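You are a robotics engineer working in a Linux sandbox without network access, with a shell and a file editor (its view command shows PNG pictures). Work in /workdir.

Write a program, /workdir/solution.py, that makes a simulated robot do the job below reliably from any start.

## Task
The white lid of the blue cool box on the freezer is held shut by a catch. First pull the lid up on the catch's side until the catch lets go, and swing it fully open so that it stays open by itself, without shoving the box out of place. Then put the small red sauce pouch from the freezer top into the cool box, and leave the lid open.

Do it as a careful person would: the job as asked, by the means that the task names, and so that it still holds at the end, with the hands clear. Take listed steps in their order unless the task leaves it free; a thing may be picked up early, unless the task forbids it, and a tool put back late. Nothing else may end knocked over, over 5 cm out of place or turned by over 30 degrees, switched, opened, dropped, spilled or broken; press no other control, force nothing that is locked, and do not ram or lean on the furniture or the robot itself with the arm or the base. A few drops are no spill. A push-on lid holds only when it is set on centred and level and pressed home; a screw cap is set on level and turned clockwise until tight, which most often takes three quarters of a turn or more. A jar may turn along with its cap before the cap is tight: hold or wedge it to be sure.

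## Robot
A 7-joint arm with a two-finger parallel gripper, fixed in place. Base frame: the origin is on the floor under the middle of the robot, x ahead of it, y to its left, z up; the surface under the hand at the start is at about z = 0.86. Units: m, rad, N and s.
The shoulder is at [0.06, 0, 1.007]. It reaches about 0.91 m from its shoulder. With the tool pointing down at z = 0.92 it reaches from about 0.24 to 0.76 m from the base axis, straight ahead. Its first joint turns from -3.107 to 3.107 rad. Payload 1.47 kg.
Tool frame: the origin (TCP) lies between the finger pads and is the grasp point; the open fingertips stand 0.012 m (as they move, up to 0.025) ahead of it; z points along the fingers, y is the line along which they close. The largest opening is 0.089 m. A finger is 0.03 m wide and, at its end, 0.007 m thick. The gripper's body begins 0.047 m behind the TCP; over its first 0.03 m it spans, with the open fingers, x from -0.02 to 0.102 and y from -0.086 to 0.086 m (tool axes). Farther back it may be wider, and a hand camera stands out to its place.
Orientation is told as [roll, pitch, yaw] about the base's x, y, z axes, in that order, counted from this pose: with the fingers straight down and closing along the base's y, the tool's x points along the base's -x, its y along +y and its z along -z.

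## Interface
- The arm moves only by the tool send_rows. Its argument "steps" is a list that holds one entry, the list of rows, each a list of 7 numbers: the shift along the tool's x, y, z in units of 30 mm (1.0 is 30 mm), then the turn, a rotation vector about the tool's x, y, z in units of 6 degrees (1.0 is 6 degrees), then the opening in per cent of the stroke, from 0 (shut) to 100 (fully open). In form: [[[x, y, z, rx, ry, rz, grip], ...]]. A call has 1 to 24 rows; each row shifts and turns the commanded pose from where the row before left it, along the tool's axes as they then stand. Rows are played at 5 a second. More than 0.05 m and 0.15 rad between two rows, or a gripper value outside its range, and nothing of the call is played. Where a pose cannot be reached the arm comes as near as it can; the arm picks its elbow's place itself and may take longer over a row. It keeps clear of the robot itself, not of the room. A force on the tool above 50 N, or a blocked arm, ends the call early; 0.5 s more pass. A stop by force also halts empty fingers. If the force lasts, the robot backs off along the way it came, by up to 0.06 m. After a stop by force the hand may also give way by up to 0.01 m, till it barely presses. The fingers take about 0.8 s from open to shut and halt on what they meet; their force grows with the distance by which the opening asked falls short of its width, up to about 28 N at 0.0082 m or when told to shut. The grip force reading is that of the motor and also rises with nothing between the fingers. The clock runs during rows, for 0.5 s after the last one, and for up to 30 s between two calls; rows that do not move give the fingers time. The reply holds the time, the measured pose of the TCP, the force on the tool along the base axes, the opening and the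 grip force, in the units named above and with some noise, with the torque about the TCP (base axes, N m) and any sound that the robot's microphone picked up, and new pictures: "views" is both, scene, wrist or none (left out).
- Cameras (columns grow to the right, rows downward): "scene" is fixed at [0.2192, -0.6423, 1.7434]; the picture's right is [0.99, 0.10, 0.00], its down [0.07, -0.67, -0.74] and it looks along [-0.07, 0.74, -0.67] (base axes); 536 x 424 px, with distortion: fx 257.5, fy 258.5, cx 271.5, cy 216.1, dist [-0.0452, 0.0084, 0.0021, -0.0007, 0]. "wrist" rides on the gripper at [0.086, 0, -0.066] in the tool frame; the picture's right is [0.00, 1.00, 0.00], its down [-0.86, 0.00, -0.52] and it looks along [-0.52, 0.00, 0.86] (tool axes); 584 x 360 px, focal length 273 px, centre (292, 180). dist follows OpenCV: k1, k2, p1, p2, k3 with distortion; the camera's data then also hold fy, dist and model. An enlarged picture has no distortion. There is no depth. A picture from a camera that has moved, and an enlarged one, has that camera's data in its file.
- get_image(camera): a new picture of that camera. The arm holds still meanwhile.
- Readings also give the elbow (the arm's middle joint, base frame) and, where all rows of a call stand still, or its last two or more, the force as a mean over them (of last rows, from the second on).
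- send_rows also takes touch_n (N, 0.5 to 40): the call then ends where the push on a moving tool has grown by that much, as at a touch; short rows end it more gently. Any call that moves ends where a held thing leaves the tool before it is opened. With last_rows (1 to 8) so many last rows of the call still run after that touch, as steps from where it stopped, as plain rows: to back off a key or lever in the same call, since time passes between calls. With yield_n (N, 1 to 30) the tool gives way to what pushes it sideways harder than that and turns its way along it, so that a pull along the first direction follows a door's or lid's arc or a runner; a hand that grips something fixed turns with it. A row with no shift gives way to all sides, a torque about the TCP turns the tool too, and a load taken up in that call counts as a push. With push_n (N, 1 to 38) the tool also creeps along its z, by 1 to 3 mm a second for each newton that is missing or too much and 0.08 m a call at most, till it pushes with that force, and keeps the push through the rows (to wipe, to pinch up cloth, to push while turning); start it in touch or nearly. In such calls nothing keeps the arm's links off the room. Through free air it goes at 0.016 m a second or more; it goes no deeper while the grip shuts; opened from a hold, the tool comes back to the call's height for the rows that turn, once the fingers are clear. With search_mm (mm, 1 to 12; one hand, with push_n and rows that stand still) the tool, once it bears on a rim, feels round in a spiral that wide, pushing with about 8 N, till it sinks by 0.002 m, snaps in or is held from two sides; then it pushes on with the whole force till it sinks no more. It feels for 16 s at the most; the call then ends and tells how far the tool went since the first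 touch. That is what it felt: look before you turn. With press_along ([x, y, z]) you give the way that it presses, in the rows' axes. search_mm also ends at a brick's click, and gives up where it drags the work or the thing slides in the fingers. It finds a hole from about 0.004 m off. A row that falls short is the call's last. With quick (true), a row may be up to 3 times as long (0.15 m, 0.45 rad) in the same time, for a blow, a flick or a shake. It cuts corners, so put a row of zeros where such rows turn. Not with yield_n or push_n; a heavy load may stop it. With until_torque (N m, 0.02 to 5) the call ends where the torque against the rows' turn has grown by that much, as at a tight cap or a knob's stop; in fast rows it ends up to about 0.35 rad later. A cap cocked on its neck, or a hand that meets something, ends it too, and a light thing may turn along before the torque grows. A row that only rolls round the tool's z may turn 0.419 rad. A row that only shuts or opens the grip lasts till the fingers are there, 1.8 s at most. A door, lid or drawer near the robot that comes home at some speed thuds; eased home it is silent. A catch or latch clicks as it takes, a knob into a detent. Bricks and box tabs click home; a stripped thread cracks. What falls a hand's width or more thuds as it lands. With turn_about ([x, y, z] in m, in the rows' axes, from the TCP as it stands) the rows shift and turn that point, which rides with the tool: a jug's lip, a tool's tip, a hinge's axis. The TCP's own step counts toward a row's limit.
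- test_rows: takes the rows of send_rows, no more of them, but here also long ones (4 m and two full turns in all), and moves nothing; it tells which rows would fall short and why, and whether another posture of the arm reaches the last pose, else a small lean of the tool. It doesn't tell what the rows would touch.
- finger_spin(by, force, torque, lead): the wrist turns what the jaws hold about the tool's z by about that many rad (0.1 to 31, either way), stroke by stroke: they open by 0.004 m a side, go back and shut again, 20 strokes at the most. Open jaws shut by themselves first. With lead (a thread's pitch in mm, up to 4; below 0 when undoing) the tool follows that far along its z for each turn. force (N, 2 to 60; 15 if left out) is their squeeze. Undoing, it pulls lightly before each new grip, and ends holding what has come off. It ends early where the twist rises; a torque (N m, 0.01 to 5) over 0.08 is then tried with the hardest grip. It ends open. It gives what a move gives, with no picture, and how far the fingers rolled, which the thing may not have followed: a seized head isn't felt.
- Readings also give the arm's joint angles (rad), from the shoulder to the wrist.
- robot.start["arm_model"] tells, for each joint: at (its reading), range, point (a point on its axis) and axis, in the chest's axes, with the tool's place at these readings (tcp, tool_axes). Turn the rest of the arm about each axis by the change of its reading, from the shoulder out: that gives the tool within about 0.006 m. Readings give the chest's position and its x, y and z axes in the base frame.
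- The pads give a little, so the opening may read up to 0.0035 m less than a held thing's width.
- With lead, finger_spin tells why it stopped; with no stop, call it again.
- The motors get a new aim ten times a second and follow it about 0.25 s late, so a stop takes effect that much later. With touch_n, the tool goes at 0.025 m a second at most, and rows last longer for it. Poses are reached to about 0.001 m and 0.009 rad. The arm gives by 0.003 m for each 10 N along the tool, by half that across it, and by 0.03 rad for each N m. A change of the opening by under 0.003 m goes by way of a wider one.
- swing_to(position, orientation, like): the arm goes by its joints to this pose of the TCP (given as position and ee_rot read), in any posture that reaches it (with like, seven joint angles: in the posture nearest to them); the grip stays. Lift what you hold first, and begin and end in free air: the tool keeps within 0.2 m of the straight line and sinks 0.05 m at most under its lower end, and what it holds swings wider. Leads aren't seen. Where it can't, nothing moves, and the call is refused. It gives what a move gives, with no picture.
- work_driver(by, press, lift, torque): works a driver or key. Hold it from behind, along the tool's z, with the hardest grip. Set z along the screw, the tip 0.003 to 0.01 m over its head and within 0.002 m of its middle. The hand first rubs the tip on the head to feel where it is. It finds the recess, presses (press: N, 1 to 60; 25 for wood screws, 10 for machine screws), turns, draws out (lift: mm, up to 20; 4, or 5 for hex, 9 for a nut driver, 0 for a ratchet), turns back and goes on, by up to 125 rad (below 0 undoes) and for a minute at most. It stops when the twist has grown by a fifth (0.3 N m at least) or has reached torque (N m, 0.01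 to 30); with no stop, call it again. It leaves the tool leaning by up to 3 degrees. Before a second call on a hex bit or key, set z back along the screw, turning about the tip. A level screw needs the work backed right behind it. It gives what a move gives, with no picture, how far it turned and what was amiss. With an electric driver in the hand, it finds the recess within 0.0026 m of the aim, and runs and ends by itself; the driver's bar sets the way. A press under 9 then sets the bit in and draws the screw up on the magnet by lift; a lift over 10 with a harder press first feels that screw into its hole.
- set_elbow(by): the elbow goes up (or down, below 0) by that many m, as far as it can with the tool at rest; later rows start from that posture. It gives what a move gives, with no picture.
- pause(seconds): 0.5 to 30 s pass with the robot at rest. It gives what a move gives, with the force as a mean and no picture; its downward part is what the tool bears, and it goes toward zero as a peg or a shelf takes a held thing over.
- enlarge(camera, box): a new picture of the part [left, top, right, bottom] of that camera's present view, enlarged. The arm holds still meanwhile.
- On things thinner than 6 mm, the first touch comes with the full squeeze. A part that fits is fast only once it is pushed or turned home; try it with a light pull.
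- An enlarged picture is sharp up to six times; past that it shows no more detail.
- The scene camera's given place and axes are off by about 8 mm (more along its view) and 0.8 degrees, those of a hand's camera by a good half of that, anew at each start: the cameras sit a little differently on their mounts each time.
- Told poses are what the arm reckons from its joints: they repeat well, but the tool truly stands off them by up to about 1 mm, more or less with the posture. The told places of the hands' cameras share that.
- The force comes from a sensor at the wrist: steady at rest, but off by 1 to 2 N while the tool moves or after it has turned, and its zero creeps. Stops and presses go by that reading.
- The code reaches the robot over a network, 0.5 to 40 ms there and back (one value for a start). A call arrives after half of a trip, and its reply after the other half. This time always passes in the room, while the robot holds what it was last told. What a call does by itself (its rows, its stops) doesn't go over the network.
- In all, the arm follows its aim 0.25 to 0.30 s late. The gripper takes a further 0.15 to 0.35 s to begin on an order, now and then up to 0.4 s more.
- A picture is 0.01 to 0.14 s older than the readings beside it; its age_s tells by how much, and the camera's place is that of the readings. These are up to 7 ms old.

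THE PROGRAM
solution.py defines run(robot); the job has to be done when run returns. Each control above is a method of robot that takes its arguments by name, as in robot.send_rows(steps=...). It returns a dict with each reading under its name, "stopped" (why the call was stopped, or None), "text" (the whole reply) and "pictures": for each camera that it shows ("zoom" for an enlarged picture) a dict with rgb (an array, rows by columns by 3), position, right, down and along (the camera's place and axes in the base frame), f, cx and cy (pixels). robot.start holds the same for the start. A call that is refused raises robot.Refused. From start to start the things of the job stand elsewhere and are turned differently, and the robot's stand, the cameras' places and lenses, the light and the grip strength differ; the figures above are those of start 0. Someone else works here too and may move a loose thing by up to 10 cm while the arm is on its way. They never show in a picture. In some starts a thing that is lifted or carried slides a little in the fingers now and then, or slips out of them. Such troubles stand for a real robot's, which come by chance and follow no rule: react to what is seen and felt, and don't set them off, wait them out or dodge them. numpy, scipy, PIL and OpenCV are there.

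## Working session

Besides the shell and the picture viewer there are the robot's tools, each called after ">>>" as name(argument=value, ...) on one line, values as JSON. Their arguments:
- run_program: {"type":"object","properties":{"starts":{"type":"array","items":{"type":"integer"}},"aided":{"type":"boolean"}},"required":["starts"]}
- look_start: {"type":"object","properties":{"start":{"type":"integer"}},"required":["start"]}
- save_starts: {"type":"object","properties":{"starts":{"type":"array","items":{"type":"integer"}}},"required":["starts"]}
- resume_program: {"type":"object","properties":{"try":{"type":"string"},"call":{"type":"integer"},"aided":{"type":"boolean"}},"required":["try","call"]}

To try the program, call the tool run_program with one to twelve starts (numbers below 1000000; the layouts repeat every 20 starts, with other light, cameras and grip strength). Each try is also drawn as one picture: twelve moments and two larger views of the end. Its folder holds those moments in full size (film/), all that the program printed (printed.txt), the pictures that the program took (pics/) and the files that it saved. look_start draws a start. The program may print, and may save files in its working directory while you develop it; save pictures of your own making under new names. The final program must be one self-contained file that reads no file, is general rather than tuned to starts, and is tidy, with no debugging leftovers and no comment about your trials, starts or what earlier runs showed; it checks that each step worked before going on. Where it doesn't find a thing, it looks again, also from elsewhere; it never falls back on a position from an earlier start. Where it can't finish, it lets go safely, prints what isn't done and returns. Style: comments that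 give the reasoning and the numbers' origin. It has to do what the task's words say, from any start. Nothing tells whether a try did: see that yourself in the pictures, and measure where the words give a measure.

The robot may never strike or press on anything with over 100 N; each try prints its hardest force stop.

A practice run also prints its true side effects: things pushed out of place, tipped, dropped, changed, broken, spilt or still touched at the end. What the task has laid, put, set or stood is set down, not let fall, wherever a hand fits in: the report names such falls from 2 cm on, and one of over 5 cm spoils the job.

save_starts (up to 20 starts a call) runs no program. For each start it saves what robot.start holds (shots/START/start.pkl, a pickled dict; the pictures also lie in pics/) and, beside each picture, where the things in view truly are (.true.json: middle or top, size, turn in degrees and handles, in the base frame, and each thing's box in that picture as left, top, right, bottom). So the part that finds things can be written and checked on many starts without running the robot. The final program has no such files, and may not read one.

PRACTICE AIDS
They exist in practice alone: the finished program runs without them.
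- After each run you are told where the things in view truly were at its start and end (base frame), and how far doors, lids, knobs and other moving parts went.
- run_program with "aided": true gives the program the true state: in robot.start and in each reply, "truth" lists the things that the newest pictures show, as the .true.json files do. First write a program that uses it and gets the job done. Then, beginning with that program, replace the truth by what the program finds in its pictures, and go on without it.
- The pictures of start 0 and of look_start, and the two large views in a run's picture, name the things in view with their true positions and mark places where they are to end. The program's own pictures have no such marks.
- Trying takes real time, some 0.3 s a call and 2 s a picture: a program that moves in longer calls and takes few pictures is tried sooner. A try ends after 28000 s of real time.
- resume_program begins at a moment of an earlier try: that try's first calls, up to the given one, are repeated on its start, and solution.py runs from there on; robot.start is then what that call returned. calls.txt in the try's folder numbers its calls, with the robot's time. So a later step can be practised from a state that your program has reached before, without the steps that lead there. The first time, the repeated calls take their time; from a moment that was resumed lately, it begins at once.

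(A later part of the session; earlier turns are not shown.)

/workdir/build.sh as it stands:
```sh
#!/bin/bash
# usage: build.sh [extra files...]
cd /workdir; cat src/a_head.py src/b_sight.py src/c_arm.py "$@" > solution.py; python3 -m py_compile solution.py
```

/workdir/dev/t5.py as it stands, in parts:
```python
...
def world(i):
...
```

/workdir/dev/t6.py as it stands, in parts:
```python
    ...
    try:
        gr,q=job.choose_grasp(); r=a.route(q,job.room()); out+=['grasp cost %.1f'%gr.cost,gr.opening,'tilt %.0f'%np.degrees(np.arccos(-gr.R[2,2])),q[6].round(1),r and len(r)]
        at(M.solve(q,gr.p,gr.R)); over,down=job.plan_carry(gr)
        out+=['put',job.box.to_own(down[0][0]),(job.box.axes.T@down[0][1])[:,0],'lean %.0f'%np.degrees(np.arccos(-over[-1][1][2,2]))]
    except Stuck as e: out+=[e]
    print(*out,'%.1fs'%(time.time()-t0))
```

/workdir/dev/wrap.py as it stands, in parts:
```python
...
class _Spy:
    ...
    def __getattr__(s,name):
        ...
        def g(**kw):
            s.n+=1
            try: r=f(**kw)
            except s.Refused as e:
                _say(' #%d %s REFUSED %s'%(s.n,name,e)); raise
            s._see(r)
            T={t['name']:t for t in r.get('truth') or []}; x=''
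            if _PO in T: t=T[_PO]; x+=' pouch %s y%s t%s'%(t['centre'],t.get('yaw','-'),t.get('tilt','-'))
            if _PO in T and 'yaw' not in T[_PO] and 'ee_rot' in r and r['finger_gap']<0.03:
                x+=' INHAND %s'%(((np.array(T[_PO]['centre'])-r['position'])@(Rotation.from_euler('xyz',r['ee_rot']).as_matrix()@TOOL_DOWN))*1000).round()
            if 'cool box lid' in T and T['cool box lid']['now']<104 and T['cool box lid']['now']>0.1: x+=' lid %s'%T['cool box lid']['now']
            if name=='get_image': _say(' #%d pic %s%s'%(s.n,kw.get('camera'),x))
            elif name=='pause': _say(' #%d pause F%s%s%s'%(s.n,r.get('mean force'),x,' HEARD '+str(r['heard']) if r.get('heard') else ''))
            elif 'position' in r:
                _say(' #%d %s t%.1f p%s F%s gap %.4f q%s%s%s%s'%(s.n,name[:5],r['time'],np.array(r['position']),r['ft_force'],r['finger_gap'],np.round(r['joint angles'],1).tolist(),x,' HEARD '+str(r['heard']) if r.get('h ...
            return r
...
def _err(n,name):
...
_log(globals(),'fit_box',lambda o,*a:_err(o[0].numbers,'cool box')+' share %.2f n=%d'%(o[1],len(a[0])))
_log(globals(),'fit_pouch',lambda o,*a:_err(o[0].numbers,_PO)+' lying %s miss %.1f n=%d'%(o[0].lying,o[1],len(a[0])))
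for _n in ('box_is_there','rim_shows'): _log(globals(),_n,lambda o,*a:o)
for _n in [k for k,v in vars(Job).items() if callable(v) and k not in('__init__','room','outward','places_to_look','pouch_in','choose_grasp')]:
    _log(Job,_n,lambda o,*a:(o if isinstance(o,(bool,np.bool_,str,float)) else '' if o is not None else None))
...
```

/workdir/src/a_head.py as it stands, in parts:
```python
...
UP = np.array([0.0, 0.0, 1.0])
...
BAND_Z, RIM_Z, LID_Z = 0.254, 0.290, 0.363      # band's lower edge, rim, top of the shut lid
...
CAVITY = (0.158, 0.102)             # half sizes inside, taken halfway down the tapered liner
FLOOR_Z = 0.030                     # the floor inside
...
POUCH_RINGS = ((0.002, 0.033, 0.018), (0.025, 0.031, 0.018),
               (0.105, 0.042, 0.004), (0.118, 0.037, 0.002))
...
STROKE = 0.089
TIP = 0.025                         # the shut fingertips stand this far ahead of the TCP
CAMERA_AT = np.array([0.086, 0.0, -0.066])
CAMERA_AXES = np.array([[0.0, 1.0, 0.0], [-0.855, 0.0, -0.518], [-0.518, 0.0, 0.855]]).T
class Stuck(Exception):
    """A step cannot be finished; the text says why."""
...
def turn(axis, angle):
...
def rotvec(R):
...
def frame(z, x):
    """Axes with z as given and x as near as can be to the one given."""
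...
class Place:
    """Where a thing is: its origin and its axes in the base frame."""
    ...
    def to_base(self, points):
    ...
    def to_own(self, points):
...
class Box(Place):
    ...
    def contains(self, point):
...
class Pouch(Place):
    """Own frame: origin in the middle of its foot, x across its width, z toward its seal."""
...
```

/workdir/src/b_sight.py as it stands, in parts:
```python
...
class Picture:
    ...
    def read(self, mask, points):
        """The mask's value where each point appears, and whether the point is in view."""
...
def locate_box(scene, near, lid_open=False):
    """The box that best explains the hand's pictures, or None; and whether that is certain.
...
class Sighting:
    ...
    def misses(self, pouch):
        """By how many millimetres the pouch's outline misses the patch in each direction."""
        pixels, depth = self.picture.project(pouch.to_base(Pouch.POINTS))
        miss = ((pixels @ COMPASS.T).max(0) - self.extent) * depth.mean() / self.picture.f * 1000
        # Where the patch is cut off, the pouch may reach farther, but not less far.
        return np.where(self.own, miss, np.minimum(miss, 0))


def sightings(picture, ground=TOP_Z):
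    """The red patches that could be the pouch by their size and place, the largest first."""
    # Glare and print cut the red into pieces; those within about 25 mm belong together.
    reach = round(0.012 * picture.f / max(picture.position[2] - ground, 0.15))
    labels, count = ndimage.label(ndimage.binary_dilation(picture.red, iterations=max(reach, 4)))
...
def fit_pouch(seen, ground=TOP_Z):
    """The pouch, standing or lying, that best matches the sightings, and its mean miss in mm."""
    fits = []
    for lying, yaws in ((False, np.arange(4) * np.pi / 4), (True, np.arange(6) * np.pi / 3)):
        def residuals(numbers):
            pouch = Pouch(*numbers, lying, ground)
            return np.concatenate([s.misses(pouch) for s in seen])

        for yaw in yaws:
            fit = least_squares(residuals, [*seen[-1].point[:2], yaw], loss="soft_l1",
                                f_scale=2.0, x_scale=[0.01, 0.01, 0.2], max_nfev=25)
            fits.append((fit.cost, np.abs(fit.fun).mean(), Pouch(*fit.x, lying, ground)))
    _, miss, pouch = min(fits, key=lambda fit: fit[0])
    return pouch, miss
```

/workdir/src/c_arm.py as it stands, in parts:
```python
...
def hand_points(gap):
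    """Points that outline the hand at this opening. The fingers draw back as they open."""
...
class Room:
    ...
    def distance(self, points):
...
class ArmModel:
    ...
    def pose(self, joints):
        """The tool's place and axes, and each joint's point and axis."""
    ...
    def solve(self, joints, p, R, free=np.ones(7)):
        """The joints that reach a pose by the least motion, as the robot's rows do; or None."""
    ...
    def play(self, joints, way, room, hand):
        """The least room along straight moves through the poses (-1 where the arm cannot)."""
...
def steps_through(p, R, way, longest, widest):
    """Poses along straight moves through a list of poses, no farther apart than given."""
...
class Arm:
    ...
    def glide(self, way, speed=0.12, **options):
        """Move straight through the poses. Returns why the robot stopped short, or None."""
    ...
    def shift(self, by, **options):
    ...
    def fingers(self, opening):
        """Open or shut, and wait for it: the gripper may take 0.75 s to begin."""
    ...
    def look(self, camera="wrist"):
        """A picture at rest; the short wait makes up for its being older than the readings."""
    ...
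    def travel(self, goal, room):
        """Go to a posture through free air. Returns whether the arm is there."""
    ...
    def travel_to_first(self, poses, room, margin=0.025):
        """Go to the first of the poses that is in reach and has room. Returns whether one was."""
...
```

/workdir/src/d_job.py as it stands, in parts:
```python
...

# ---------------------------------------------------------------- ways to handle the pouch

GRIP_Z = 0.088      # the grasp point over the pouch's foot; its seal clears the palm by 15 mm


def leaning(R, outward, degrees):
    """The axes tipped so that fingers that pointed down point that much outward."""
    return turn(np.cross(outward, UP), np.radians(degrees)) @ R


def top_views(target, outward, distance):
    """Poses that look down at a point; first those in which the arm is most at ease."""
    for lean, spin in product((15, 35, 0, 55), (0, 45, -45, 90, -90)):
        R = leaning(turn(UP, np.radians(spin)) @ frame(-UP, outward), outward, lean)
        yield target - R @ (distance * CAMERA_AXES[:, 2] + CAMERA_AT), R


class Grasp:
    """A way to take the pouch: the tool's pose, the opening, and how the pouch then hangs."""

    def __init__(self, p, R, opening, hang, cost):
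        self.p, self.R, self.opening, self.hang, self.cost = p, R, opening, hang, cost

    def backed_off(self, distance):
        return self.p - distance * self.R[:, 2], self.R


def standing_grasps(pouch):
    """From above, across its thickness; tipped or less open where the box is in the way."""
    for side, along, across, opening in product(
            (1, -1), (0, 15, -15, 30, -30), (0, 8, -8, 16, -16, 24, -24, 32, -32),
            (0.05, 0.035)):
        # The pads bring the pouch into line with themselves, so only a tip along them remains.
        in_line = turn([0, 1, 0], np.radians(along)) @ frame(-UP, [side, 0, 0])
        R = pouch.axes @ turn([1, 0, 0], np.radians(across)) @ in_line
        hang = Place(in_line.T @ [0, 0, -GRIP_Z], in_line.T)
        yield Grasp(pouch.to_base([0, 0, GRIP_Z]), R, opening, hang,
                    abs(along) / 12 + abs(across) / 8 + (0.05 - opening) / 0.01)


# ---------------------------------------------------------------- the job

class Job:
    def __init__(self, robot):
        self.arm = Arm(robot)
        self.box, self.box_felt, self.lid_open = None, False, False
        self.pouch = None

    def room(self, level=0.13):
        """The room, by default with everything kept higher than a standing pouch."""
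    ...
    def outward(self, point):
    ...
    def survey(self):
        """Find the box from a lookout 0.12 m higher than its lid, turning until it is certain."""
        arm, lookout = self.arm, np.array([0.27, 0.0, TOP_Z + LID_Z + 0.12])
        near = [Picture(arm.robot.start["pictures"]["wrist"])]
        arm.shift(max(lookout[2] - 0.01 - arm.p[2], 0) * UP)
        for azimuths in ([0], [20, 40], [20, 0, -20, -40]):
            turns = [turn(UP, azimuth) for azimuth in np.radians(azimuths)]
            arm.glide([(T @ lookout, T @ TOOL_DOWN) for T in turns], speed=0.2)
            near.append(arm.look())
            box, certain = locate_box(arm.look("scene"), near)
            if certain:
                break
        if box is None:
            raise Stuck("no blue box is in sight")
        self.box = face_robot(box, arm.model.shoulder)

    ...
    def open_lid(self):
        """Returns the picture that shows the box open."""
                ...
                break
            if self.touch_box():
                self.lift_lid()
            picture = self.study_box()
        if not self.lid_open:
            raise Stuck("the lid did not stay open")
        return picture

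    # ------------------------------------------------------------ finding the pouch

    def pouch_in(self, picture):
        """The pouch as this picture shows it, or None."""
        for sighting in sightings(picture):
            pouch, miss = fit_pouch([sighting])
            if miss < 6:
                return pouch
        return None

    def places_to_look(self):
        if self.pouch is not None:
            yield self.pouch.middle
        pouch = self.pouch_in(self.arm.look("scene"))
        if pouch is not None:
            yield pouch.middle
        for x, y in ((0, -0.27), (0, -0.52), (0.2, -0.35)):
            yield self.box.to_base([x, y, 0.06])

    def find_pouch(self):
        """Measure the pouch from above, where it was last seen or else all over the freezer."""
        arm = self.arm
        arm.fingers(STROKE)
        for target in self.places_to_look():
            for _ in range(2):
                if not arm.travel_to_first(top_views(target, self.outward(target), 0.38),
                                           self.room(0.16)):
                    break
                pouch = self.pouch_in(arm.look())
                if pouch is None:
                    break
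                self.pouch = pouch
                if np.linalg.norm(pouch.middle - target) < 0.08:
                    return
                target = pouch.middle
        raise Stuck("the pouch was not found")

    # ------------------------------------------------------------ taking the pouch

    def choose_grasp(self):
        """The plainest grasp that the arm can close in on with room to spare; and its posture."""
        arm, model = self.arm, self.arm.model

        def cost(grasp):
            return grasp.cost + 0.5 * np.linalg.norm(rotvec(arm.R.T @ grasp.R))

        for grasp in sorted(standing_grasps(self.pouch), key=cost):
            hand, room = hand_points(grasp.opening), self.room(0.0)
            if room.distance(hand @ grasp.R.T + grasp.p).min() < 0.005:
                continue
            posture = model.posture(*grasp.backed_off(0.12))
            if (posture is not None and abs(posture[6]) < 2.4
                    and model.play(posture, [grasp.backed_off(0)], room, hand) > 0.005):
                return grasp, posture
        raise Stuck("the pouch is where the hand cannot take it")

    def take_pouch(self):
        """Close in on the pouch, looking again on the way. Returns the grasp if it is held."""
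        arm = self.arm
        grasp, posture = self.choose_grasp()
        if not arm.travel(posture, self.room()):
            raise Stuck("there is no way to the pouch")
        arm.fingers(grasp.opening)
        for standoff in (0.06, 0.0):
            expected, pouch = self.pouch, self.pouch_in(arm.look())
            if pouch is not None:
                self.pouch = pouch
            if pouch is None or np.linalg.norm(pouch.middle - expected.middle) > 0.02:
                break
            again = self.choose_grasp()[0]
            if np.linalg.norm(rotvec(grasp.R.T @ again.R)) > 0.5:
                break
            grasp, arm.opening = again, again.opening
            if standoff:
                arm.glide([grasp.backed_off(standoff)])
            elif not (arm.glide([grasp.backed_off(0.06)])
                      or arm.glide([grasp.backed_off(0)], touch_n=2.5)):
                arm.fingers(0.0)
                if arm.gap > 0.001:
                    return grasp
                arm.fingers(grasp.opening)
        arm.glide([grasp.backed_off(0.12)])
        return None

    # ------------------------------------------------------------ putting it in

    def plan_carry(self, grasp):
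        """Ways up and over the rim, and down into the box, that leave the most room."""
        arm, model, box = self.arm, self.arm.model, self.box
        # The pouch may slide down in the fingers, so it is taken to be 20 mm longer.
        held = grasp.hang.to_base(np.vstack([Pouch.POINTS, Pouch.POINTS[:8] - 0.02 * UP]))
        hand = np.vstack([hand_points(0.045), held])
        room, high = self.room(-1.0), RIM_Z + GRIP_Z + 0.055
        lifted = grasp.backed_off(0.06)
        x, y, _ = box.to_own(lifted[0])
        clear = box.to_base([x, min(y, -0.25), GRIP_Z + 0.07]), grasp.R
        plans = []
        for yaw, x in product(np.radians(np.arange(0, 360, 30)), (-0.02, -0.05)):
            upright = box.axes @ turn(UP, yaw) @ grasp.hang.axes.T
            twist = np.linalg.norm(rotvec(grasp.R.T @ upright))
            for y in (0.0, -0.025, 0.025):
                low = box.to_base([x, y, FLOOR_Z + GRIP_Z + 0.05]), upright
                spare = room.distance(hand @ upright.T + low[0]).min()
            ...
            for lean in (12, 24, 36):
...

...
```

```bash
cd /workdir; python3 - <<'E'
s=open('src/b_sight.py').read()
s=s.replace('''        return np.where(self.own, miss, np.minimum(miss, 0))
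''','''        return np.where(self.own, miss, np.minimum(miss, 0))

    def agrees(self, pouch):
        """Glare can hide much of the red, but no red may lie well outside the outline."""
        misses = self.misses(pouch)
        return misses.min() > -11 and misses.mean() < 15
''')
s=s.replace('''best matches the sightings, and its mean miss in mm."""''','''best matches the sightings; None if none does."""''')
s=s.replace('''            fits.append((fit.cost, np.abs(fit.fun).mean(), Pouch(*fit.x, lying, ground)))
    _, miss, pouch = min(fits, key=lambda fit: fit[0])
    return pouch, miss''','''            fits.append((fit.cost, Pouch(*fit.x, lying, ground)))
    pouch = min(fits, key=lambda fit: fit[0])[1]
    return pouch if all(s.agrees(pouch) for s in seen) else None''')
open('src/b_sight.py','w').write(s)

s=open('src/d_job.py').read()
a=s.index('# ---------------------------------------------------------------- ways to handle the pouch'); b=s.index('# ---------------------------------------------------------------- the job')
s=s[:a]+'''# ---------------------------------------------------------------- ways to handle the pouch

GRIP_Z = 0.083      # the grasp point over the pouch's foot; its seal clears the palm by 10 mm
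SLIDE = 0.055       # how far it can slide down in the fingers and still be held
RELEASE = 0.075     # wide enough that the pouch cannot jam slantwise between the fingers
EMPTY = 0.0008      # shut on nothing the opening reads 0; on the soft pouch, 2 to 6 mm


def leaning(R, outward, degrees):
    """The axes tipped so that fingers that pointed down point that much outward."""
    return turn(np.cross(outward, UP), np.radians(degrees)) @ R


def top_views(target, outward, distance):
    """Poses that look down at a point; first those in which the arm is most at ease."""
    for lean, spin in product((15, 35, 0, 55), (0, 45, -45, 90, -90)):
        R = leaning(turn(UP, np.radians(spin)) @ frame(-UP, outward), outward, lean)
        yield target - R @ (distance * CAMERA_AXES[:, 2] + CAMERA_AT), R


class Grasp:
    """A way to take the pouch. The fingertips meet it with the tool at entry, and shut at p."""

    def __init__(self, pouch, entry, p, R, opening, cost):
        self.entry, self.p, self.R, self.opening, self.cost = entry, p, R, opening, cost
        # Squeezed, the pouch dents rather than turns: it hangs in the hand as it was taken.
        self.hang = Place((pouch.origin - p) @ R, R.T @ pouch.axes)

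    def short_by(self, distance):
        return self.entry - distance * self.R[:, 2], self.R

    def way_in(self):
        return [self.short_by(0.0), (self.p, self.R)]


def top_grasps(pouch):
    """From above, across its thickness; tipped, less open or off centre near the box."""
    for side, along, across, (opening, aside) in product(
            (1, -1), (0, 15, -15, 30, -30), (0, 8, -8, 16, -16, 24, -24, 32, -32),
            ((0.05, 0.0), (0.05, 0.006), (0.04, 0.003))):
        R = (pouch.axes @ turn([1, 0, 0], np.radians(across))
             @ turn([0, 1, 0], np.radians(along)) @ frame(-UP, [side, 0, 0]))
        entry = pouch.to_base([0, 0, POUCH_RINGS[-1][0]]) - TIP * R[:, 2]
        p = pouch.to_base([0, -np.sign(across) * aside, GRIP_Z])
        cost = abs(along) / 12 + abs(across) / 8 + aside / 0.004 + (0.05 - opening) / 0.005
        yield Grasp(pouch, entry, p, R, opening, cost)


'''+s[b:]
s=s.replace('''        self.pouch = None

''','''        self.pouch, self.seen = None, []     # the pouch, and the sightings that it rests on

''',1)
s=s.replace('''            near.append(arm.look())
            box, certain = locate_box(arm.look("scene"), near)
''','''            near.append(arm.look())
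            scene = arm.look("scene")
            self.see_pouch(scene)
            box, certain = locate_box(scene, near)
''')
a=s.index('    # ------------------------------------------------------------ finding the pouch')
s=s[:a]+'''    # ------------------------------------------------------------ finding the pouch

    def see_pouch(self, picture, afresh=True):
        """Take in a picture. Returns whether the pouch is in it and agrees with earlier ones."""
        earlier = [] if afresh else self.seen
        found = sightings(picture)
        for seen in [earlier + [s] for s in found] + [[s] for s in found if earlier]:
            pouch = fit_pouch(seen)
            if pouch is not None:
                self.pouch, self.seen = pouch, seen
                return len(seen) > len(earlier)
        return False

    def places_to_look(self):
        if self.pouch is not None:
            yield self.pouch.middle
        if self.see_pouch(self.arm.look("scene")):
            yield self.pouch.middle
        for x, y in ((0, -0.27), (0, -0.52), (0.2, -0.35)):
            yield self.box.to_base([x, y, 0.06])

    def find_pouch(self):
        """Measure the pouch from above, where it was last seen or else all over the freezer."""
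        arm = self.arm
        arm.fingers(STROKE)
        for target in self.places_to_look():
            for _ in range(2):
                views = top_views(target, self.outward(target), 0.38)
                if not (arm.travel_to_first(views, self.room(0.16))
                        and self.see_pouch(arm.look())):
                    break
                if np.linalg.norm(self.pouch.middle - target) < 0.1:
                    return
                target = self.pouch.middle
        raise Stuck("the pouch was not found")

    # ------------------------------------------------------------ taking the pouch

    def choose_grasp(self, like):
        """The plainest grasp, near the given axes, that has room; and the posture short of it."""
        model, room = self.arm.model, self.room(0.0)

        def cost(grasp):
            return grasp.cost + 0.5 * np.linalg.norm(rotvec(like.T @ grasp.R))

        for margin, grasp in product((0.008, 0.003), sorted(top_grasps(self.pouch), key=cost)):
            hand = hand_points(grasp.opening)
            if room.distance(hand @ grasp.R.T + grasp.p).min() < margin:
                continue
            posture = model.posture(*grasp.short_by(0.07))
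            if (posture is not None and abs(posture[6]) < 2.4
                    and model.play(posture, grasp.way_in(), room, hand) > margin):
                return grasp, posture
        raise Stuck("the pouch is where the hand cannot take it")

    def take_pouch(self):
        """Close in on the pouch, looking again on the way. Returns the grasp if it is held."""
        arm = self.arm
        grasp, posture = self.choose_grasp(arm.R)
        if not arm.travel(posture, self.room()):
            raise Stuck("there is no way to the pouch")
        arm.fingers(grasp.opening)
        for last in (False, True):
            if not self.see_pouch(arm.look(), afresh=False):
                break
            better = self.choose_grasp(grasp.R)[0]
            if np.linalg.norm(rotvec(grasp.R.T @ better.R)) > 0.6:
                break
            grasp, arm.opening = better, better.opening
            # The hand turns into line first: turning would upset the reading of a touch.
            if arm.glide([(arm.p, grasp.R)]) or arm.glide(
                    grasp.way_in() if last else [grasp.short_by(0.012)], touch_n=2.5):
                break
            if last:
                arm.fingers(0.0)
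                if arm.gap > EMPTY:
                    return grasp
                arm.fingers(grasp.opening)
        arm.glide([grasp.short_by(0.012), grasp.short_by(0.07)])
        return None

    # ------------------------------------------------------------ putting it in

    def plan_carry(self, grasp):
        """Ways up and over the rim, and down into the box, that leave the most room."""
        arm, model, box = self.arm, self.arm.model, self.box
        held = grasp.hang.to_base(np.vstack([Pouch.POINTS, Pouch.POINTS[:8] - SLIDE * UP]))
        hand = np.vstack([hand_points(0.0), held])
        room, high = self.room(-1.0), RIM_Z + GRIP_Z + SLIDE + 0.02
        x, y, _ = box.to_own(grasp.p)
        clear = [grasp.short_by(0.0), (box.to_base([x, min(y, -0.26), 0.18]), grasp.R)]
        plans = []
        for yaw, x, y in product(np.radians(np.arange(-135, 136, 15)),
                                 (-0.05, -0.02, 0.02, 0.05), (0.0, -0.025, 0.025)):
            upright = turn(UP, yaw) @ grasp.R
            low = box.to_base([x, y, FLOOR_Z + GRIP_Z])
            spare = room.distance(np.vstack([hand_points(RELEASE), held]) @ upright.T + low).min()
            if spare > 0.012:
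                plans.append((abs(yaw) - 80 * min(spare, 0.03) + 3 * x, x, y, upright))
        for _, x, y, upright in sorted(plans, key=lambda plan: plan[0]):
            # High over the box, the arm reaches only with the fingers pointing outward.
            for lean in (0, 12, 24, 36):
                R = leaning(upright, self.outward(box.origin), lean)
                over = [*clear, (box.to_base([min(x, -0.02), -0.28, high]), R),
                        (box.to_base([x, y, high]), R)]
                down = [(box.to_base([x, y, RIM_Z]), upright),
                        (box.to_base([x, y, FLOOR_Z + GRIP_Z + SLIDE + 0.01]), upright)]
                floor = box.to_base([x, y, FLOOR_Z + GRIP_Z]), upright
                start = model.solve(arm.joints, *over[1])
                if (start is not None and model.posture(*over[-1]) is not None
                        and model.play(start, [*over[2:], *down, floor], room, hand) > 0.012):
                    return over, down
        raise Stuck("there is no way to bring the pouch into the box")

    def put_pouch(self, grasp):
        """Carry the pouch into the box and set it down. Returns whether it was held so far."""
        arm = self.arm
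        over, down = self.plan_carry(grasp)
        stopped = arm.glide(over, speed=0.15) or arm.glide(down, speed=0.12)
        if not stopped:
            # The floor takes over the pouch's own 1.7 N before anything is pressed.
            stopped = arm.shift(-(SLIDE + 0.03) * UP, speed=0.025, touch_n=2.0)
        held = arm.gap > EMPTY
        arm.fingers(RELEASE)
        if self.box.contains(arm.p):
            arm.glide([down[0], over[-1]])
        return held


def run(robot):
    job = Job(robot)
    try:
        job.survey()
        job.see_pouch(job.open_lid())
        for _ in range(4):
            job.find_pouch()
            grasp = job.take_pouch()
            if grasp is not None and job.put_pouch(grasp):
                job.arm.look()
                break
    except Stuck as why:
        print("not done:", why)
'''
open('src/d_job.py','w').write(s)
s=open('dev/wrap.py').read()
s=s.replace("""lambda o,*a:_err(o[0].numbers,_PO)+' lying %s miss %.1f n=%d'%(o[0].lying,o[1],len(a[0])))""","""lambda o,*a:(_err(o.numbers,_PO)+(' LYING' if o.lying else '')+' miss %s'%np.round([[s.misses(o).min(),s.misses(o).mean()] for s in a[0]]).astype(int).tolist()) if o else 'NONE n=%d'%len(a[0]))""")
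s=s.replace("'pouch_in',","'see_pouch',")
open('dev/wrap.py','w').write(s)
s=open('dev/t6.py').read()
s=s.replace("job.choose_grasp()","job.choose_grasp(a.R)").replace("np.arccos(-gr.R[2,2])","np.arccos(min(1,-gr.R[2,2]))").replace("np.arccos(-over[-1][1][2,2])","np.arccos(min(1,-over[-1][1][2,2]))")
open('dev/t6.py','w').write(s)
E
./build.sh src/d_job.py dev/wrap.py; python3 dev/t6.py
```

```text
0 view 0 grasp cost 3.0 0.05 tilt 24 -0.4 3 put [-0.05 -0.03  0.29] [-0.03  1.    0.  ] lean 19 1.2s
1 view 0 grasp cost 0.0 0.05 tilt 0 -0.4 2 put [-0.05  0.    0.29] [ 0.87 -0.5   0.  ] lean 12 0.2s
2 view 0 grasp cost 0.0 0.05 tilt 0 -0.9 2 put [-0.05  0.    0.29] [0.81 0.59 0.  ] lean 12 0.2s
3 view 0 grasp cost 0.0 0.05 tilt 0 0.9 2 put [-0.05  0.03  0.29] [ 0.12 -0.99  0.  ] lean 12 0.2s
4 view 0 grasp cost 0.0 0.05 tilt 0 1.3 2 put [-0.05  0.03  0.29] [ 0.07 -1.    0.  ] lean 24 0.2s
5 view 0 grasp cost 4.0 0.05 tilt 32 -0.1 3 there is no way to bring the pouch into the box 0.4s
6 view 0 grasp cost 0.0 0.05 tilt 0 1.3 2 put [-0.05  0.03  0.29] [-0.36 -0.93  0.  ] lean 12 0.2s
7 view 0 grasp cost 0.0 0.05 tilt 0 0.6 2 put [-0.05 -0.    0.29] [ 0.83 -0.56  0.  ] lean 12 0.2s
8 view 0 grasp cost 0.0 0.05 tilt 0 -0.9 2 put [-0.05  0.    0.29] [0.84 0.54 0.  ] lean 0 0.2s
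9 view 0 grasp cost 0.0 0.05 tilt 0 -1.2 2 put [-0.05  0.    0.29] [0.8 0.6 0. ] lean 12 0.2s
10 view 0 grasp cost 0.0 0.05 tilt 0 0.5 2 put [-0.05  0.    0.29] [ 0.87 -0.5   0.  ] lean 12 0.2s
11 view 0 grasp cost 0.0 0.05 tilt 0 -0.5 2 put [-0.05  0.    0.29] [ 0.81 -0.59  0.  ] lean 12 0.1s
12 view 0 grasp cost 0.0 0.05 tilt 0 -0.1 2 put [-0.05  0.    0.29] [ 0.92 -0.39  0.  ] lean 24 0.2s
13 view 0 grasp cost 2.2 0.05 tilt 17 -0.0 2 put [-0.05  0.    0.29] [ 0.77  0.58 -0.26] lean 12 0.2s
14 view 0 grasp cost 0.0 0.05 tilt 0 -1.2 2 put [-0.05  0.    0.29] [0.79 0.62 0.  ] lean 12 0.2s
15 view 0 grasp cost 0.0 0.05 tilt 0 0.8 2 put [-0.05 -0.    0.29] [ 0.88 -0.47  0.  ] lean 24 0.2s
16 view 0 grasp cost 2.2 0.05 tilt 17 -0.8 3 put [-0.05  0.    0.29] [-0.84  0.49  0.26] lean 24 1.3s
17 view 0 grasp cost 0.0 0.05 tilt 0 1.2 2 put [-0.05 -0.    0.29] [ 0.79 -0.62  0.  ] lean 12 0.1s
18 view 0 grasp cost 0.0 0.05 tilt 0 1.0 2 put [-0.05  0.03  0.29] [ 0.14 -0.99  0.  ] lean 12 0.2s
19 view 0 grasp cost 1.0 0.05 tilt 8 1.4 2 put [0.02 0.03 0.29] [ 0.09 -1.    0.  ] lean 32 0.5s
```

```bash
cd /workdir; python3 - <<'E'
s=open('src/d_job.py').read()
s=s.replace('''    def __init__(self, pouch, entry, p, R, opening, cost):
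        self.entry, self.p, self.R, self.opening, self.cost = entry, p, R, opening, cost
''','''    def __init__(self, pouch, entry, p, R, opening, squeeze, cost):
        self.entry, self.p, self.R, self.cost = entry, p, R, cost
        self.opening, self.squeeze = opening, squeeze
''')
s=s.replace('''        yield Grasp(pouch, entry, p, R, opening, cost)
''','''        yield Grasp(pouch, entry, p, R, opening, 0.0, cost)


def side_grasps(pouch):
    """Across its width near the foot (63 mm), for a pouch that lies or stands against the box.

    The hand slants from the seal's side, so that it clears the freezer lying and standing alike.
    """
    for face, side, slant in product((1, -1), (1, -1), np.radians([55, 64, 45])):
        R = pouch.axes @ frame([0, face * np.sin(slant), -np.cos(slant)], [0, 0, side])
        if R[2, 2] < -0.3:
            seams = pouch.to_base([0, 0, 0.04])
            # The lowest corner of the fingertips is to stay 4 mm over the ground.
            lowest = seams[2] + TIP * R[2, 2] - 0.016 * abs(R[2, 0])
            p = seams + R[:, 2] * max(pouch.ground + 0.004 - lowest, 0) / R[2, 2]
            yield Grasp(pouch, p - 0.035 * R[:, 2], p, R, STROKE, 0.035, 12 + abs(slant - 0.96))
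''')
s=s.replace('''        for margin, grasp in product((0.008, 0.003), sorted(top_grasps(self.pouch), key=cost)):
            hand = hand_points(grasp.opening)
            if room.distance(hand @ grasp.R.T + grasp.p).min() < margin:
                continue
''','''        from_top = [] if self.pouch.lying else sorted(top_grasps(self.pouch), key=cost)
        from_side = sorted(side_grasps(self.pouch), key=cost)
        for margin, grasp in [*product((0.008, 0.003), from_top), *product((0.003,), from_side)]:
            hand = hand_points(grasp.opening)
            if room.distance(hand @ grasp.R.T + grasp.p).min() < margin:
                continue
''')
s=s.replace('''                arm.fingers(0.0)
                if arm.gap > EMPTY:
                    return grasp
''','''                arm.fingers(grasp.squeeze)
                if self.holds():
                    return grasp
''')
s=s.replace('''    def take_pouch(self):''','''    def holds(self):
        return self.arm.gap > self.arm.opening + EMPTY

    def take_pouch(self):''')
a=s.index('    # ------------------------------------------------------------ putting it in')
s=s[:a]+'''    def set_down(self, reach, opening):
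        """Lower the held pouch until it stands, and let go. Returns whether it was still held."""
        arm = self.arm
        # The ground takes over the pouch's own 1.7 N before anything is pressed.
        arm.shift(-reach * UP, speed=0.025, touch_n=2.0)
        held = self.holds()
        arm.fingers(opening)
        return held

    def stand_pouch(self, grasp):
        """Stand the held pouch on the freezer well in front of the box, to be taken afresh."""
        arm, model, room = self.arm, self.arm.model, self.room(0.0)
        hand = np.vstack([hand_points(STROKE), grasp.hang.to_base(Pouch.POINTS)])
        lifted = grasp.short_by(0.0)[0] + 0.07 * UP, grasp.R
        start = model.solve(arm.joints, *lifted)
        options = []
        for y, yaw in product((-0.33, -0.42), np.radians(np.arange(0, 360, 20))):
            target = Pouch(*self.box.to_base([0, y, 0])[:2], yaw, lying=False)
            R = target.axes @ grasp.hang.axes.T
            options.append((target, target.origin - R @ grasp.hang.origin, R))
        options.sort(key=lambda option: np.linalg.norm(rotvec(grasp.R.T @ option[2])))
        for target, p, R in options:
            way = [(p + 0.09 * UP, R), (p + 0.03 * UP, R)]
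            back = p - 0.09 * R[:, 2], R
            if start is not None and model.play(start, [*way, back], room, hand) > 0.01:
                if not arm.glide([grasp.short_by(0.0), lifted, *way], speed=0.12):
                    self.pouch = target
                    self.set_down(0.05, STROKE)
                arm.fingers(STROKE)
                arm.shift(-0.09 * arm.R[:, 2])
                return
        raise Stuck("the pouch cannot be stood up where the hand can take it")

    # ------------------------------------------------------------ putting it in

    def plan_carry(self, grasp):
        """Ways up and over the rim, and down into the box, with room all along; or None."""
        arm, model, box = self.arm, self.arm.model, self.box
        held = grasp.hang.to_base(np.vstack([Pouch.POINTS, Pouch.POINTS[:8] - SLIDE * UP]))
        hand = np.vstack([hand_points(RELEASE), held])
        room, high = self.room(-1.0), RIM_Z + GRIP_Z + SLIDE + 0.02
        x, y, _ = box.to_own(grasp.p)
        clear = [grasp.short_by(0.0), (box.to_base([x, min(y, -0.26), 0.18]), grasp.R)]
        start = model.solve(arm.joints, *clear[-1])
        heading = np.arctan2(*(grasp.R[:, 0] @ box.axes)[1::-1])
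        plans = []
        for yaw in np.radians(np.arange(0, 360, 15)):
            twist = (yaw - heading + np.pi) % (2 * np.pi) - np.pi
            upright = turn(UP, twist) @ grasp.R
            footprint = (hand @ upright.T @ box.axes)[:, :2]
            x, y = -(footprint.min(0) + footprint.max(0)) / 2
            spare = (CAVITY - np.ptp(footprint, axis=0) / 2).min()
            plans.append((abs(twist) - 80 * min(spare, 0.03), x, y, upright))
        for _, x, y, upright in sorted(plans, key=lambda plan: plan[0]):
            # High over the box, the arm reaches only with the fingers pointing outward.
            for lean in (0, 12, 24, 36):
                R = leaning(upright, self.outward(box.origin), lean)
                over = [(box.to_base([-0.03, -0.28, high]), R), (box.to_base([x, y, high]), R)]
                down = [(box.to_base([x, y, RIM_Z]), upright),
                        (box.to_base([x, y, FLOOR_Z + GRIP_Z + SLIDE + 0.01]), upright)]
                floor = box.to_base([x, y, FLOOR_Z + GRIP_Z]), upright
                if (start is not None and model.posture(*over[-1]) is not None
                        and model.play(start, [*over, *down, floor], room, hand) > 0.014):
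                    return clear + over, down
        return None

    def put_pouch(self, over, down):
        """Carry the pouch into the box and set it down. Returns whether it was held so far."""
        arm = self.arm
        stopped = arm.glide(over, speed=0.15) or arm.glide(down, speed=0.12)
        held = not stopped and self.set_down(SLIDE + 0.03, RELEASE)
        arm.fingers(RELEASE)
        if self.box.contains(arm.p):
            arm.glide([down[0], over[-1]])
        return held

    def stow_pouch(self):
        for _ in range(6):
            self.find_pouch()
            grasp = self.take_pouch()
            if grasp is None:
                continue
            ways = None if grasp.squeeze else self.plan_carry(grasp)
            if ways is None:
                self.stand_pouch(grasp)
            elif self.put_pouch(*ways):
                self.arm.look()
                return


def run(robot):
    job = Job(robot)
    try:
        job.survey()
        job.see_pouch(job.open_lid())
        job.stow_pouch()
    except Stuck as why:
        print("not done:", why)
'''
open('src/d_job.py','w').write(s)
s=open('dev/t6.py').read()
s=s.replace("except Stuck as e","except (Stuck,TypeError) as e")
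open('dev/t6.py','w').write(s)
s=open('dev/wrap.py').read()
s=s.replace("'see_pouch',","'see_pouch','holds',").replace("r['finger_gap']<0.03","r['finger_gap']<0.07")
open('dev/wrap.py','w').write(s)
E
./build.sh src/d_job.py dev/wrap.py; python3 dev/t6.py
```

```text
0 view 0 grasp cost 3.0 0.05 tilt 24 -0.4 3 put [-0.03 -0.02  0.29] [-0.  1.  0.] lean 20 0.9s
1 view 0 grasp cost 0.0 0.05 tilt 0 -0.4 2 put [-0.02 -0.    0.29] [ 0.87 -0.5   0.  ] lean 12 0.1s
2 view 0 grasp cost 0.0 0.05 tilt 0 -0.9 2 put [-0.02 -0.    0.29] [0.87 0.5  0.  ] lean 12 0.1s
3 view 0 grasp cost 0.0 0.05 tilt 0 0.9 2 put [-0.01  0.01  0.29] [ 0.71 -0.71  0.  ] lean 12 0.1s
4 view 0 grasp cost 0.0 0.05 tilt 0 1.3 2 put [-0.    0.02  0.29] [ 0. -1.  0.] lean 24 0.1s
5 view 0 grasp cost 4.0 0.05 tilt 32 -0.1 3 cannot unpack non-iterable NoneType object 1.1s
6 view 0 grasp cost 0.0 0.05 tilt 0 1.3 2 put [0.   0.02 0.29] [-0.5  -0.87  0.  ] lean 24 0.1s
7 view 0 grasp cost 0.0 0.05 tilt 0 0.6 2 put [-0.02 -0.    0.29] [ 0.87 -0.5   0.  ] lean 12 0.1s
8 view 0 grasp cost 0.0 0.05 tilt 0 -0.9 2 put [-0.02  0.    0.29] [0.87 0.5  0.  ] lean 12 0.1s
9 view 0 grasp cost 0.0 0.05 tilt 0 -1.2 2 put [-0.01 -0.01  0.29] [0.71 0.71 0.  ] lean 24 0.1s
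10 view 0 grasp cost 0.0 0.05 tilt 0 0.5 2 put [-0.01  0.01  0.29] [ 0.71 -0.71  0.  ] lean 12 0.1s
11 view 0 grasp cost 0.0 0.05 tilt 0 -0.5 2 put [-0.02  0.    0.29] [ 0.87 -0.5   0.  ] lean 24 0.1s
12 view 0 grasp cost 0.0 0.05 tilt 0 -0.1 2 put [-0.02  0.    0.29] [ 0.87 -0.5   0.  ] lean 24 0.1s
13 view 0 grasp cost 2.2 0.05 tilt 17 -0.0 2 put [-0.04 -0.    0.29] [ 0.84  0.48 -0.26] lean 14 0.1s
14 view 0 grasp cost 0.0 0.05 tilt 0 -1.2 2 put [-0.01 -0.01  0.29] [0.71 0.71 0.  ] lean 24 0.1s
15 view 0 grasp cost 0.0 0.05 tilt 0 0.8 2 put [-0.01  0.01  0.29] [ 0.71 -0.71  0.  ] lean 24 0.1s
16 view 0 grasp cost 2.2 0.05 tilt 17 -0.8 3 put [-0.02 -0.    0.29] [-0.68  0.68  0.26] lean 28 0.8s
17 view 0 grasp cost 0.0 0.05 tilt 0 1.2 2 put [-0.01  0.01  0.29] [ 0.71 -0.71  0.  ] lean 24 0.1s
18 view 0 grasp cost 0.0 0.05 tilt 0 1.0 2 put [-0.01  0.01  0.29] [ 0.71 -0.71  0.  ] lean 24 0.1s
19 view 0 grasp cost 1.0 0.05 tilt 8 1.4 2 put [0.02 0.   0.29] [-0.71 -0.71  0.  ] lean 28 0.5s
```

```bash
cd /workdir; cat > dev/t9.py <<'E'
exec(open('dev/t5.py').read().split("if __name__")[0])
for i in map(int,sys.argv[1:]):
    job,po=world(i); a=job.arm; M=a.model; job.lid_open=True; job.pouch=po; b=job.box
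    def at(q): a.joints=q; a.p,a.R=M.pose(q)[:2]
    at(M.posture(*next(top_views(po.middle,job.outward(po.middle),.38))))
    gr,q=job.choose_grasp(a.R); at(M.solve(q,gr.p,gr.R)); play=M.play; n=[0]
    def spy(q,way,room,hand):
        out=[]
        for w in way:
            out.append(play(q,[w],room,hand)*1000)
            for p,R in steps_through(*M.pose(q)[:2],[w],.025,.12):
                q=M.solve(q,p,R) if q is not None else None
            if q is None: break
        n[0]+=1
        if n[0]<9: print(i,'cam',(way[-1][1][:,0]@b.axes),'z',(way[1][1][:,2]@b.axes),b.to_own(way[-1][0])[:2],np.round(out),q)
        return min(out)/1000
    M.play=spy; job.plan_carry(gr)
E
python3 dev/t9.py 0 5 16 19
```

```text
0 cam [0.87 0.5  0.  ] z [-0.04  0.45 -0.89] [-0.04  0.03] [81. 18. 20. 20. -5.] [ 0.31  0.15  0.17  1.89  0.43  1.16 -0.23]
0 cam [0.87 0.5  0.  ] z [ 0.11  0.55 -0.83] [-0.04  0.03] [81. 20. 20. 20. -6.] [ 0.17  0.15  0.32  1.89  0.41  1.15 -0.21]
0 cam [0.87 0.5  0.  ] z [ 0.25  0.63 -0.73] [-0.04  0.03] [81. 29. 20. 20. -6.] [ 0.06  0.16  0.44  1.89  0.39  1.15 -0.2 ]
0 cam [0.97 0.26 0.  ] z [ 0.05  0.49 -0.87] [-0.03  0.03] [ 81.  18.  17.  17. -13.] [ 0.23  0.09  0.26  1.99  0.46  1.02 -0.  ]
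0 cam [0.97 0.26 0.  ] z [ 0.2   0.58 -0.79] [-0.03  0.03] [ 81.  21.  17.  17. -13.] [0.1  0.09 0.4  1.99 0.44 1.02 0.01]
0 cam [0.97 0.26 0.  ] z [ 0.33  0.66 -0.67] [-0.03  0.03] [ 81.  29.  17.  17. -13.] [-0.02  0.1   0.52  1.99  0.43  1.01  0.02]
0 cam [1. 0. 0.] z [-0.    0.41 -0.91] [-0.02  0.03] [ 81.  22.  17.  16. -20.] [0.33 0.04 0.18 2.06 0.47 0.88 0.24]
0 cam [1. 0. 0.] z [ 0.16  0.5  -0.85] [-0.02  0.03] [ 81.  19.  17.  16. -20.] [0.16 0.05 0.35 2.06 0.46 0.88 0.25]
5 cam [0.87 0.5  0.  ] z [-0.15  0.59 -0.8 ] [-0.04  0.04] [ 83.  18.  14.  14. -25.] [ 0.56  0.3   0.2   1.75  0.57  1.04 -0.06]
5 cam [0.87 0.5  0.  ] z [-0.04  0.7  -0.71] [-0.04  0.04] [ 83.  21.  14.  14. -25.] [ 0.49  0.3   0.28  1.76  0.54  1.03 -0.04]
5 cam [0.87 0.5  0.  ] z [ 0.05  0.8  -0.59] [-0.04  0.04] [ 83.  29.   3.  14. -25.] [ 0.43  0.31  0.35  1.76  0.52  1.02 -0.03]
5 cam [ 1. -0.  0.] z [ 0.    0.53 -0.85] [-0.02  0.04] [ 83.  22.  12.   7. -30.] [0.48 0.2  0.35 1.95 0.52 0.65 0.44]
5 cam [ 1. -0.  0.] z [ 0.11  0.65 -0.75] [-0.02  0.04] [ 83.  20.  12.   7. -31.] [0.39 0.21 0.44 1.96 0.49 0.64 0.46]
5 cam [ 1. -0.  0.] z [ 0.21  0.76 -0.62] [-0.02  0.04] [ 83.  25.  11.   7. -31.] [0.3  0.22 0.54 1.96 0.46 0.63 0.48]
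5 cam [ 1. -0.  0.] z [ 0.29  0.84 -0.46] [-0.02  0.04] [ 82.  25.  -1.   7. -32.] [0.22 0.23 0.63 1.96 0.42 0.62 0.51]
5 cam [ 0.71 -0.71  0.  ] z [ 0.37  0.37 -0.85] [0.03 0.04] [ 84.  22.  18.   8. -50.] [ 0.19  0.27  0.67  1.98 -0.43  0.42  1.93]
16 cam [0.84 0.48 0.26] z [ 0.3   0.37 -0.88] [-0.    0.02] [ 73.  18.  27.  26. -11.] [0.29 0.14 0.35 1.96 0.1  0.78 0.04]
16 cam [0.84 0.48 0.26] z [ 0.44  0.47 -0.76] [-0.    0.02] [ 74.  20.  27.  26. -11.] [0.17 0.15 0.48 1.96 0.07 0.78 0.05]
16 cam [0.84 0.48 0.26] z [ 0.56  0.55 -0.62] [-0.    0.02] [ 76.  29.  24.  26. -11.] [0.04 0.16 0.62 1.96 0.03 0.78 0.08]
16 cam [0.68 0.68 0.26] z [ 0.23  0.4  -0.89] [-0.    0.02] [ 72.  18.  34.  19. -10.] [ 0.36  0.16  0.26  1.91  0.2   0.86 -0.31]
16 cam [0.68 0.68 0.26] z [ 0.38  0.5  -0.78] [-0.    0.02] [ 73.  21.  32.  19. -10.] [ 0.26  0.17  0.36  1.91  0.17  0.85 -0.29]
16 cam [0.68 0.68 0.26] z [ 0.5   0.59 -0.64] [-0.    0.02] [ 74.  29.  26.  19. -10.] [ 0.16  0.17  0.47  1.91  0.15  0.85 -0.28]
16 cam [0.93 0.25 0.26] z [ 0.36  0.32 -0.88] [-0.    0.01] [75. 18. 34. 21. -9.] [ 0.21  0.11  0.45  2.   -0.01  0.75  0.38]
16 cam [0.93 0.25 0.26] z [ 0.5   0.42 -0.76] [-0.    0.01] [76. 21. 34. 22. -9.] [ 0.07  0.12  0.59  2.   -0.04  0.75  0.4 ]
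19 cam [ 0. -1.  0.] z [ 0.51  0.12 -0.85] [0.01 0.02] [78. 26. 30. 21. 11.] [ 0.92  0.2   0.26  1.82 -0.12  1.    2.02]
19 cam [ 0. -1.  0.] z [ 0.67  0.17 -0.72] [0.01 0.02] [79. 37. 24. 21. 11.] [ 0.8   0.21  0.39  1.82 -0.16  1.01  2.04]
19 cam [ 0.71 -0.71  0.  ] z [ 0.29  0.16 -0.94] [-0.    0.02] [77. 21. 34. 29. 10.] [ 1.14  0.16 -0.03  1.86  0.08  1.    1.08]
19 cam [ 0.71 -0.71  0.  ] z [ 0.47  0.22 -0.85] [-0.    0.02] [77. 26. 34. 29. 10.] [1.04 0.17 0.09 1.86 0.06 1.   1.09]
19 cam [ 0.71 -0.71  0.  ] z [ 0.63  0.27 -0.73] [-0.    0.02] [77. 36. 33. 29. 10.] [0.97 0.17 0.16 1.86 0.04 1.   1.1 ]
19 cam [ 0.87 -0.5   0.  ] z [ 0.26  0.18 -0.95] [-0.01  0.01] [77. 20. 41. 30. 11.] [ 1.17  0.13 -0.08  1.9   0.12  1.02  0.77]
19 cam [ 0.87 -0.5   0.  ] z [ 0.44  0.24 -0.86] [-0.01  0.01] [77. 25. 41. 30. 11.] [1.07 0.13 0.03 1.9  0.11 1.02 0.78]
19 cam [ 0.87 -0.5   0.  ] z [ 0.6   0.3  -0.74] [-0.01  0.01] [76. 35. 41. 30. 11.] [1.02 0.13 0.08 1.9  0.1  1.02 0.78]
```

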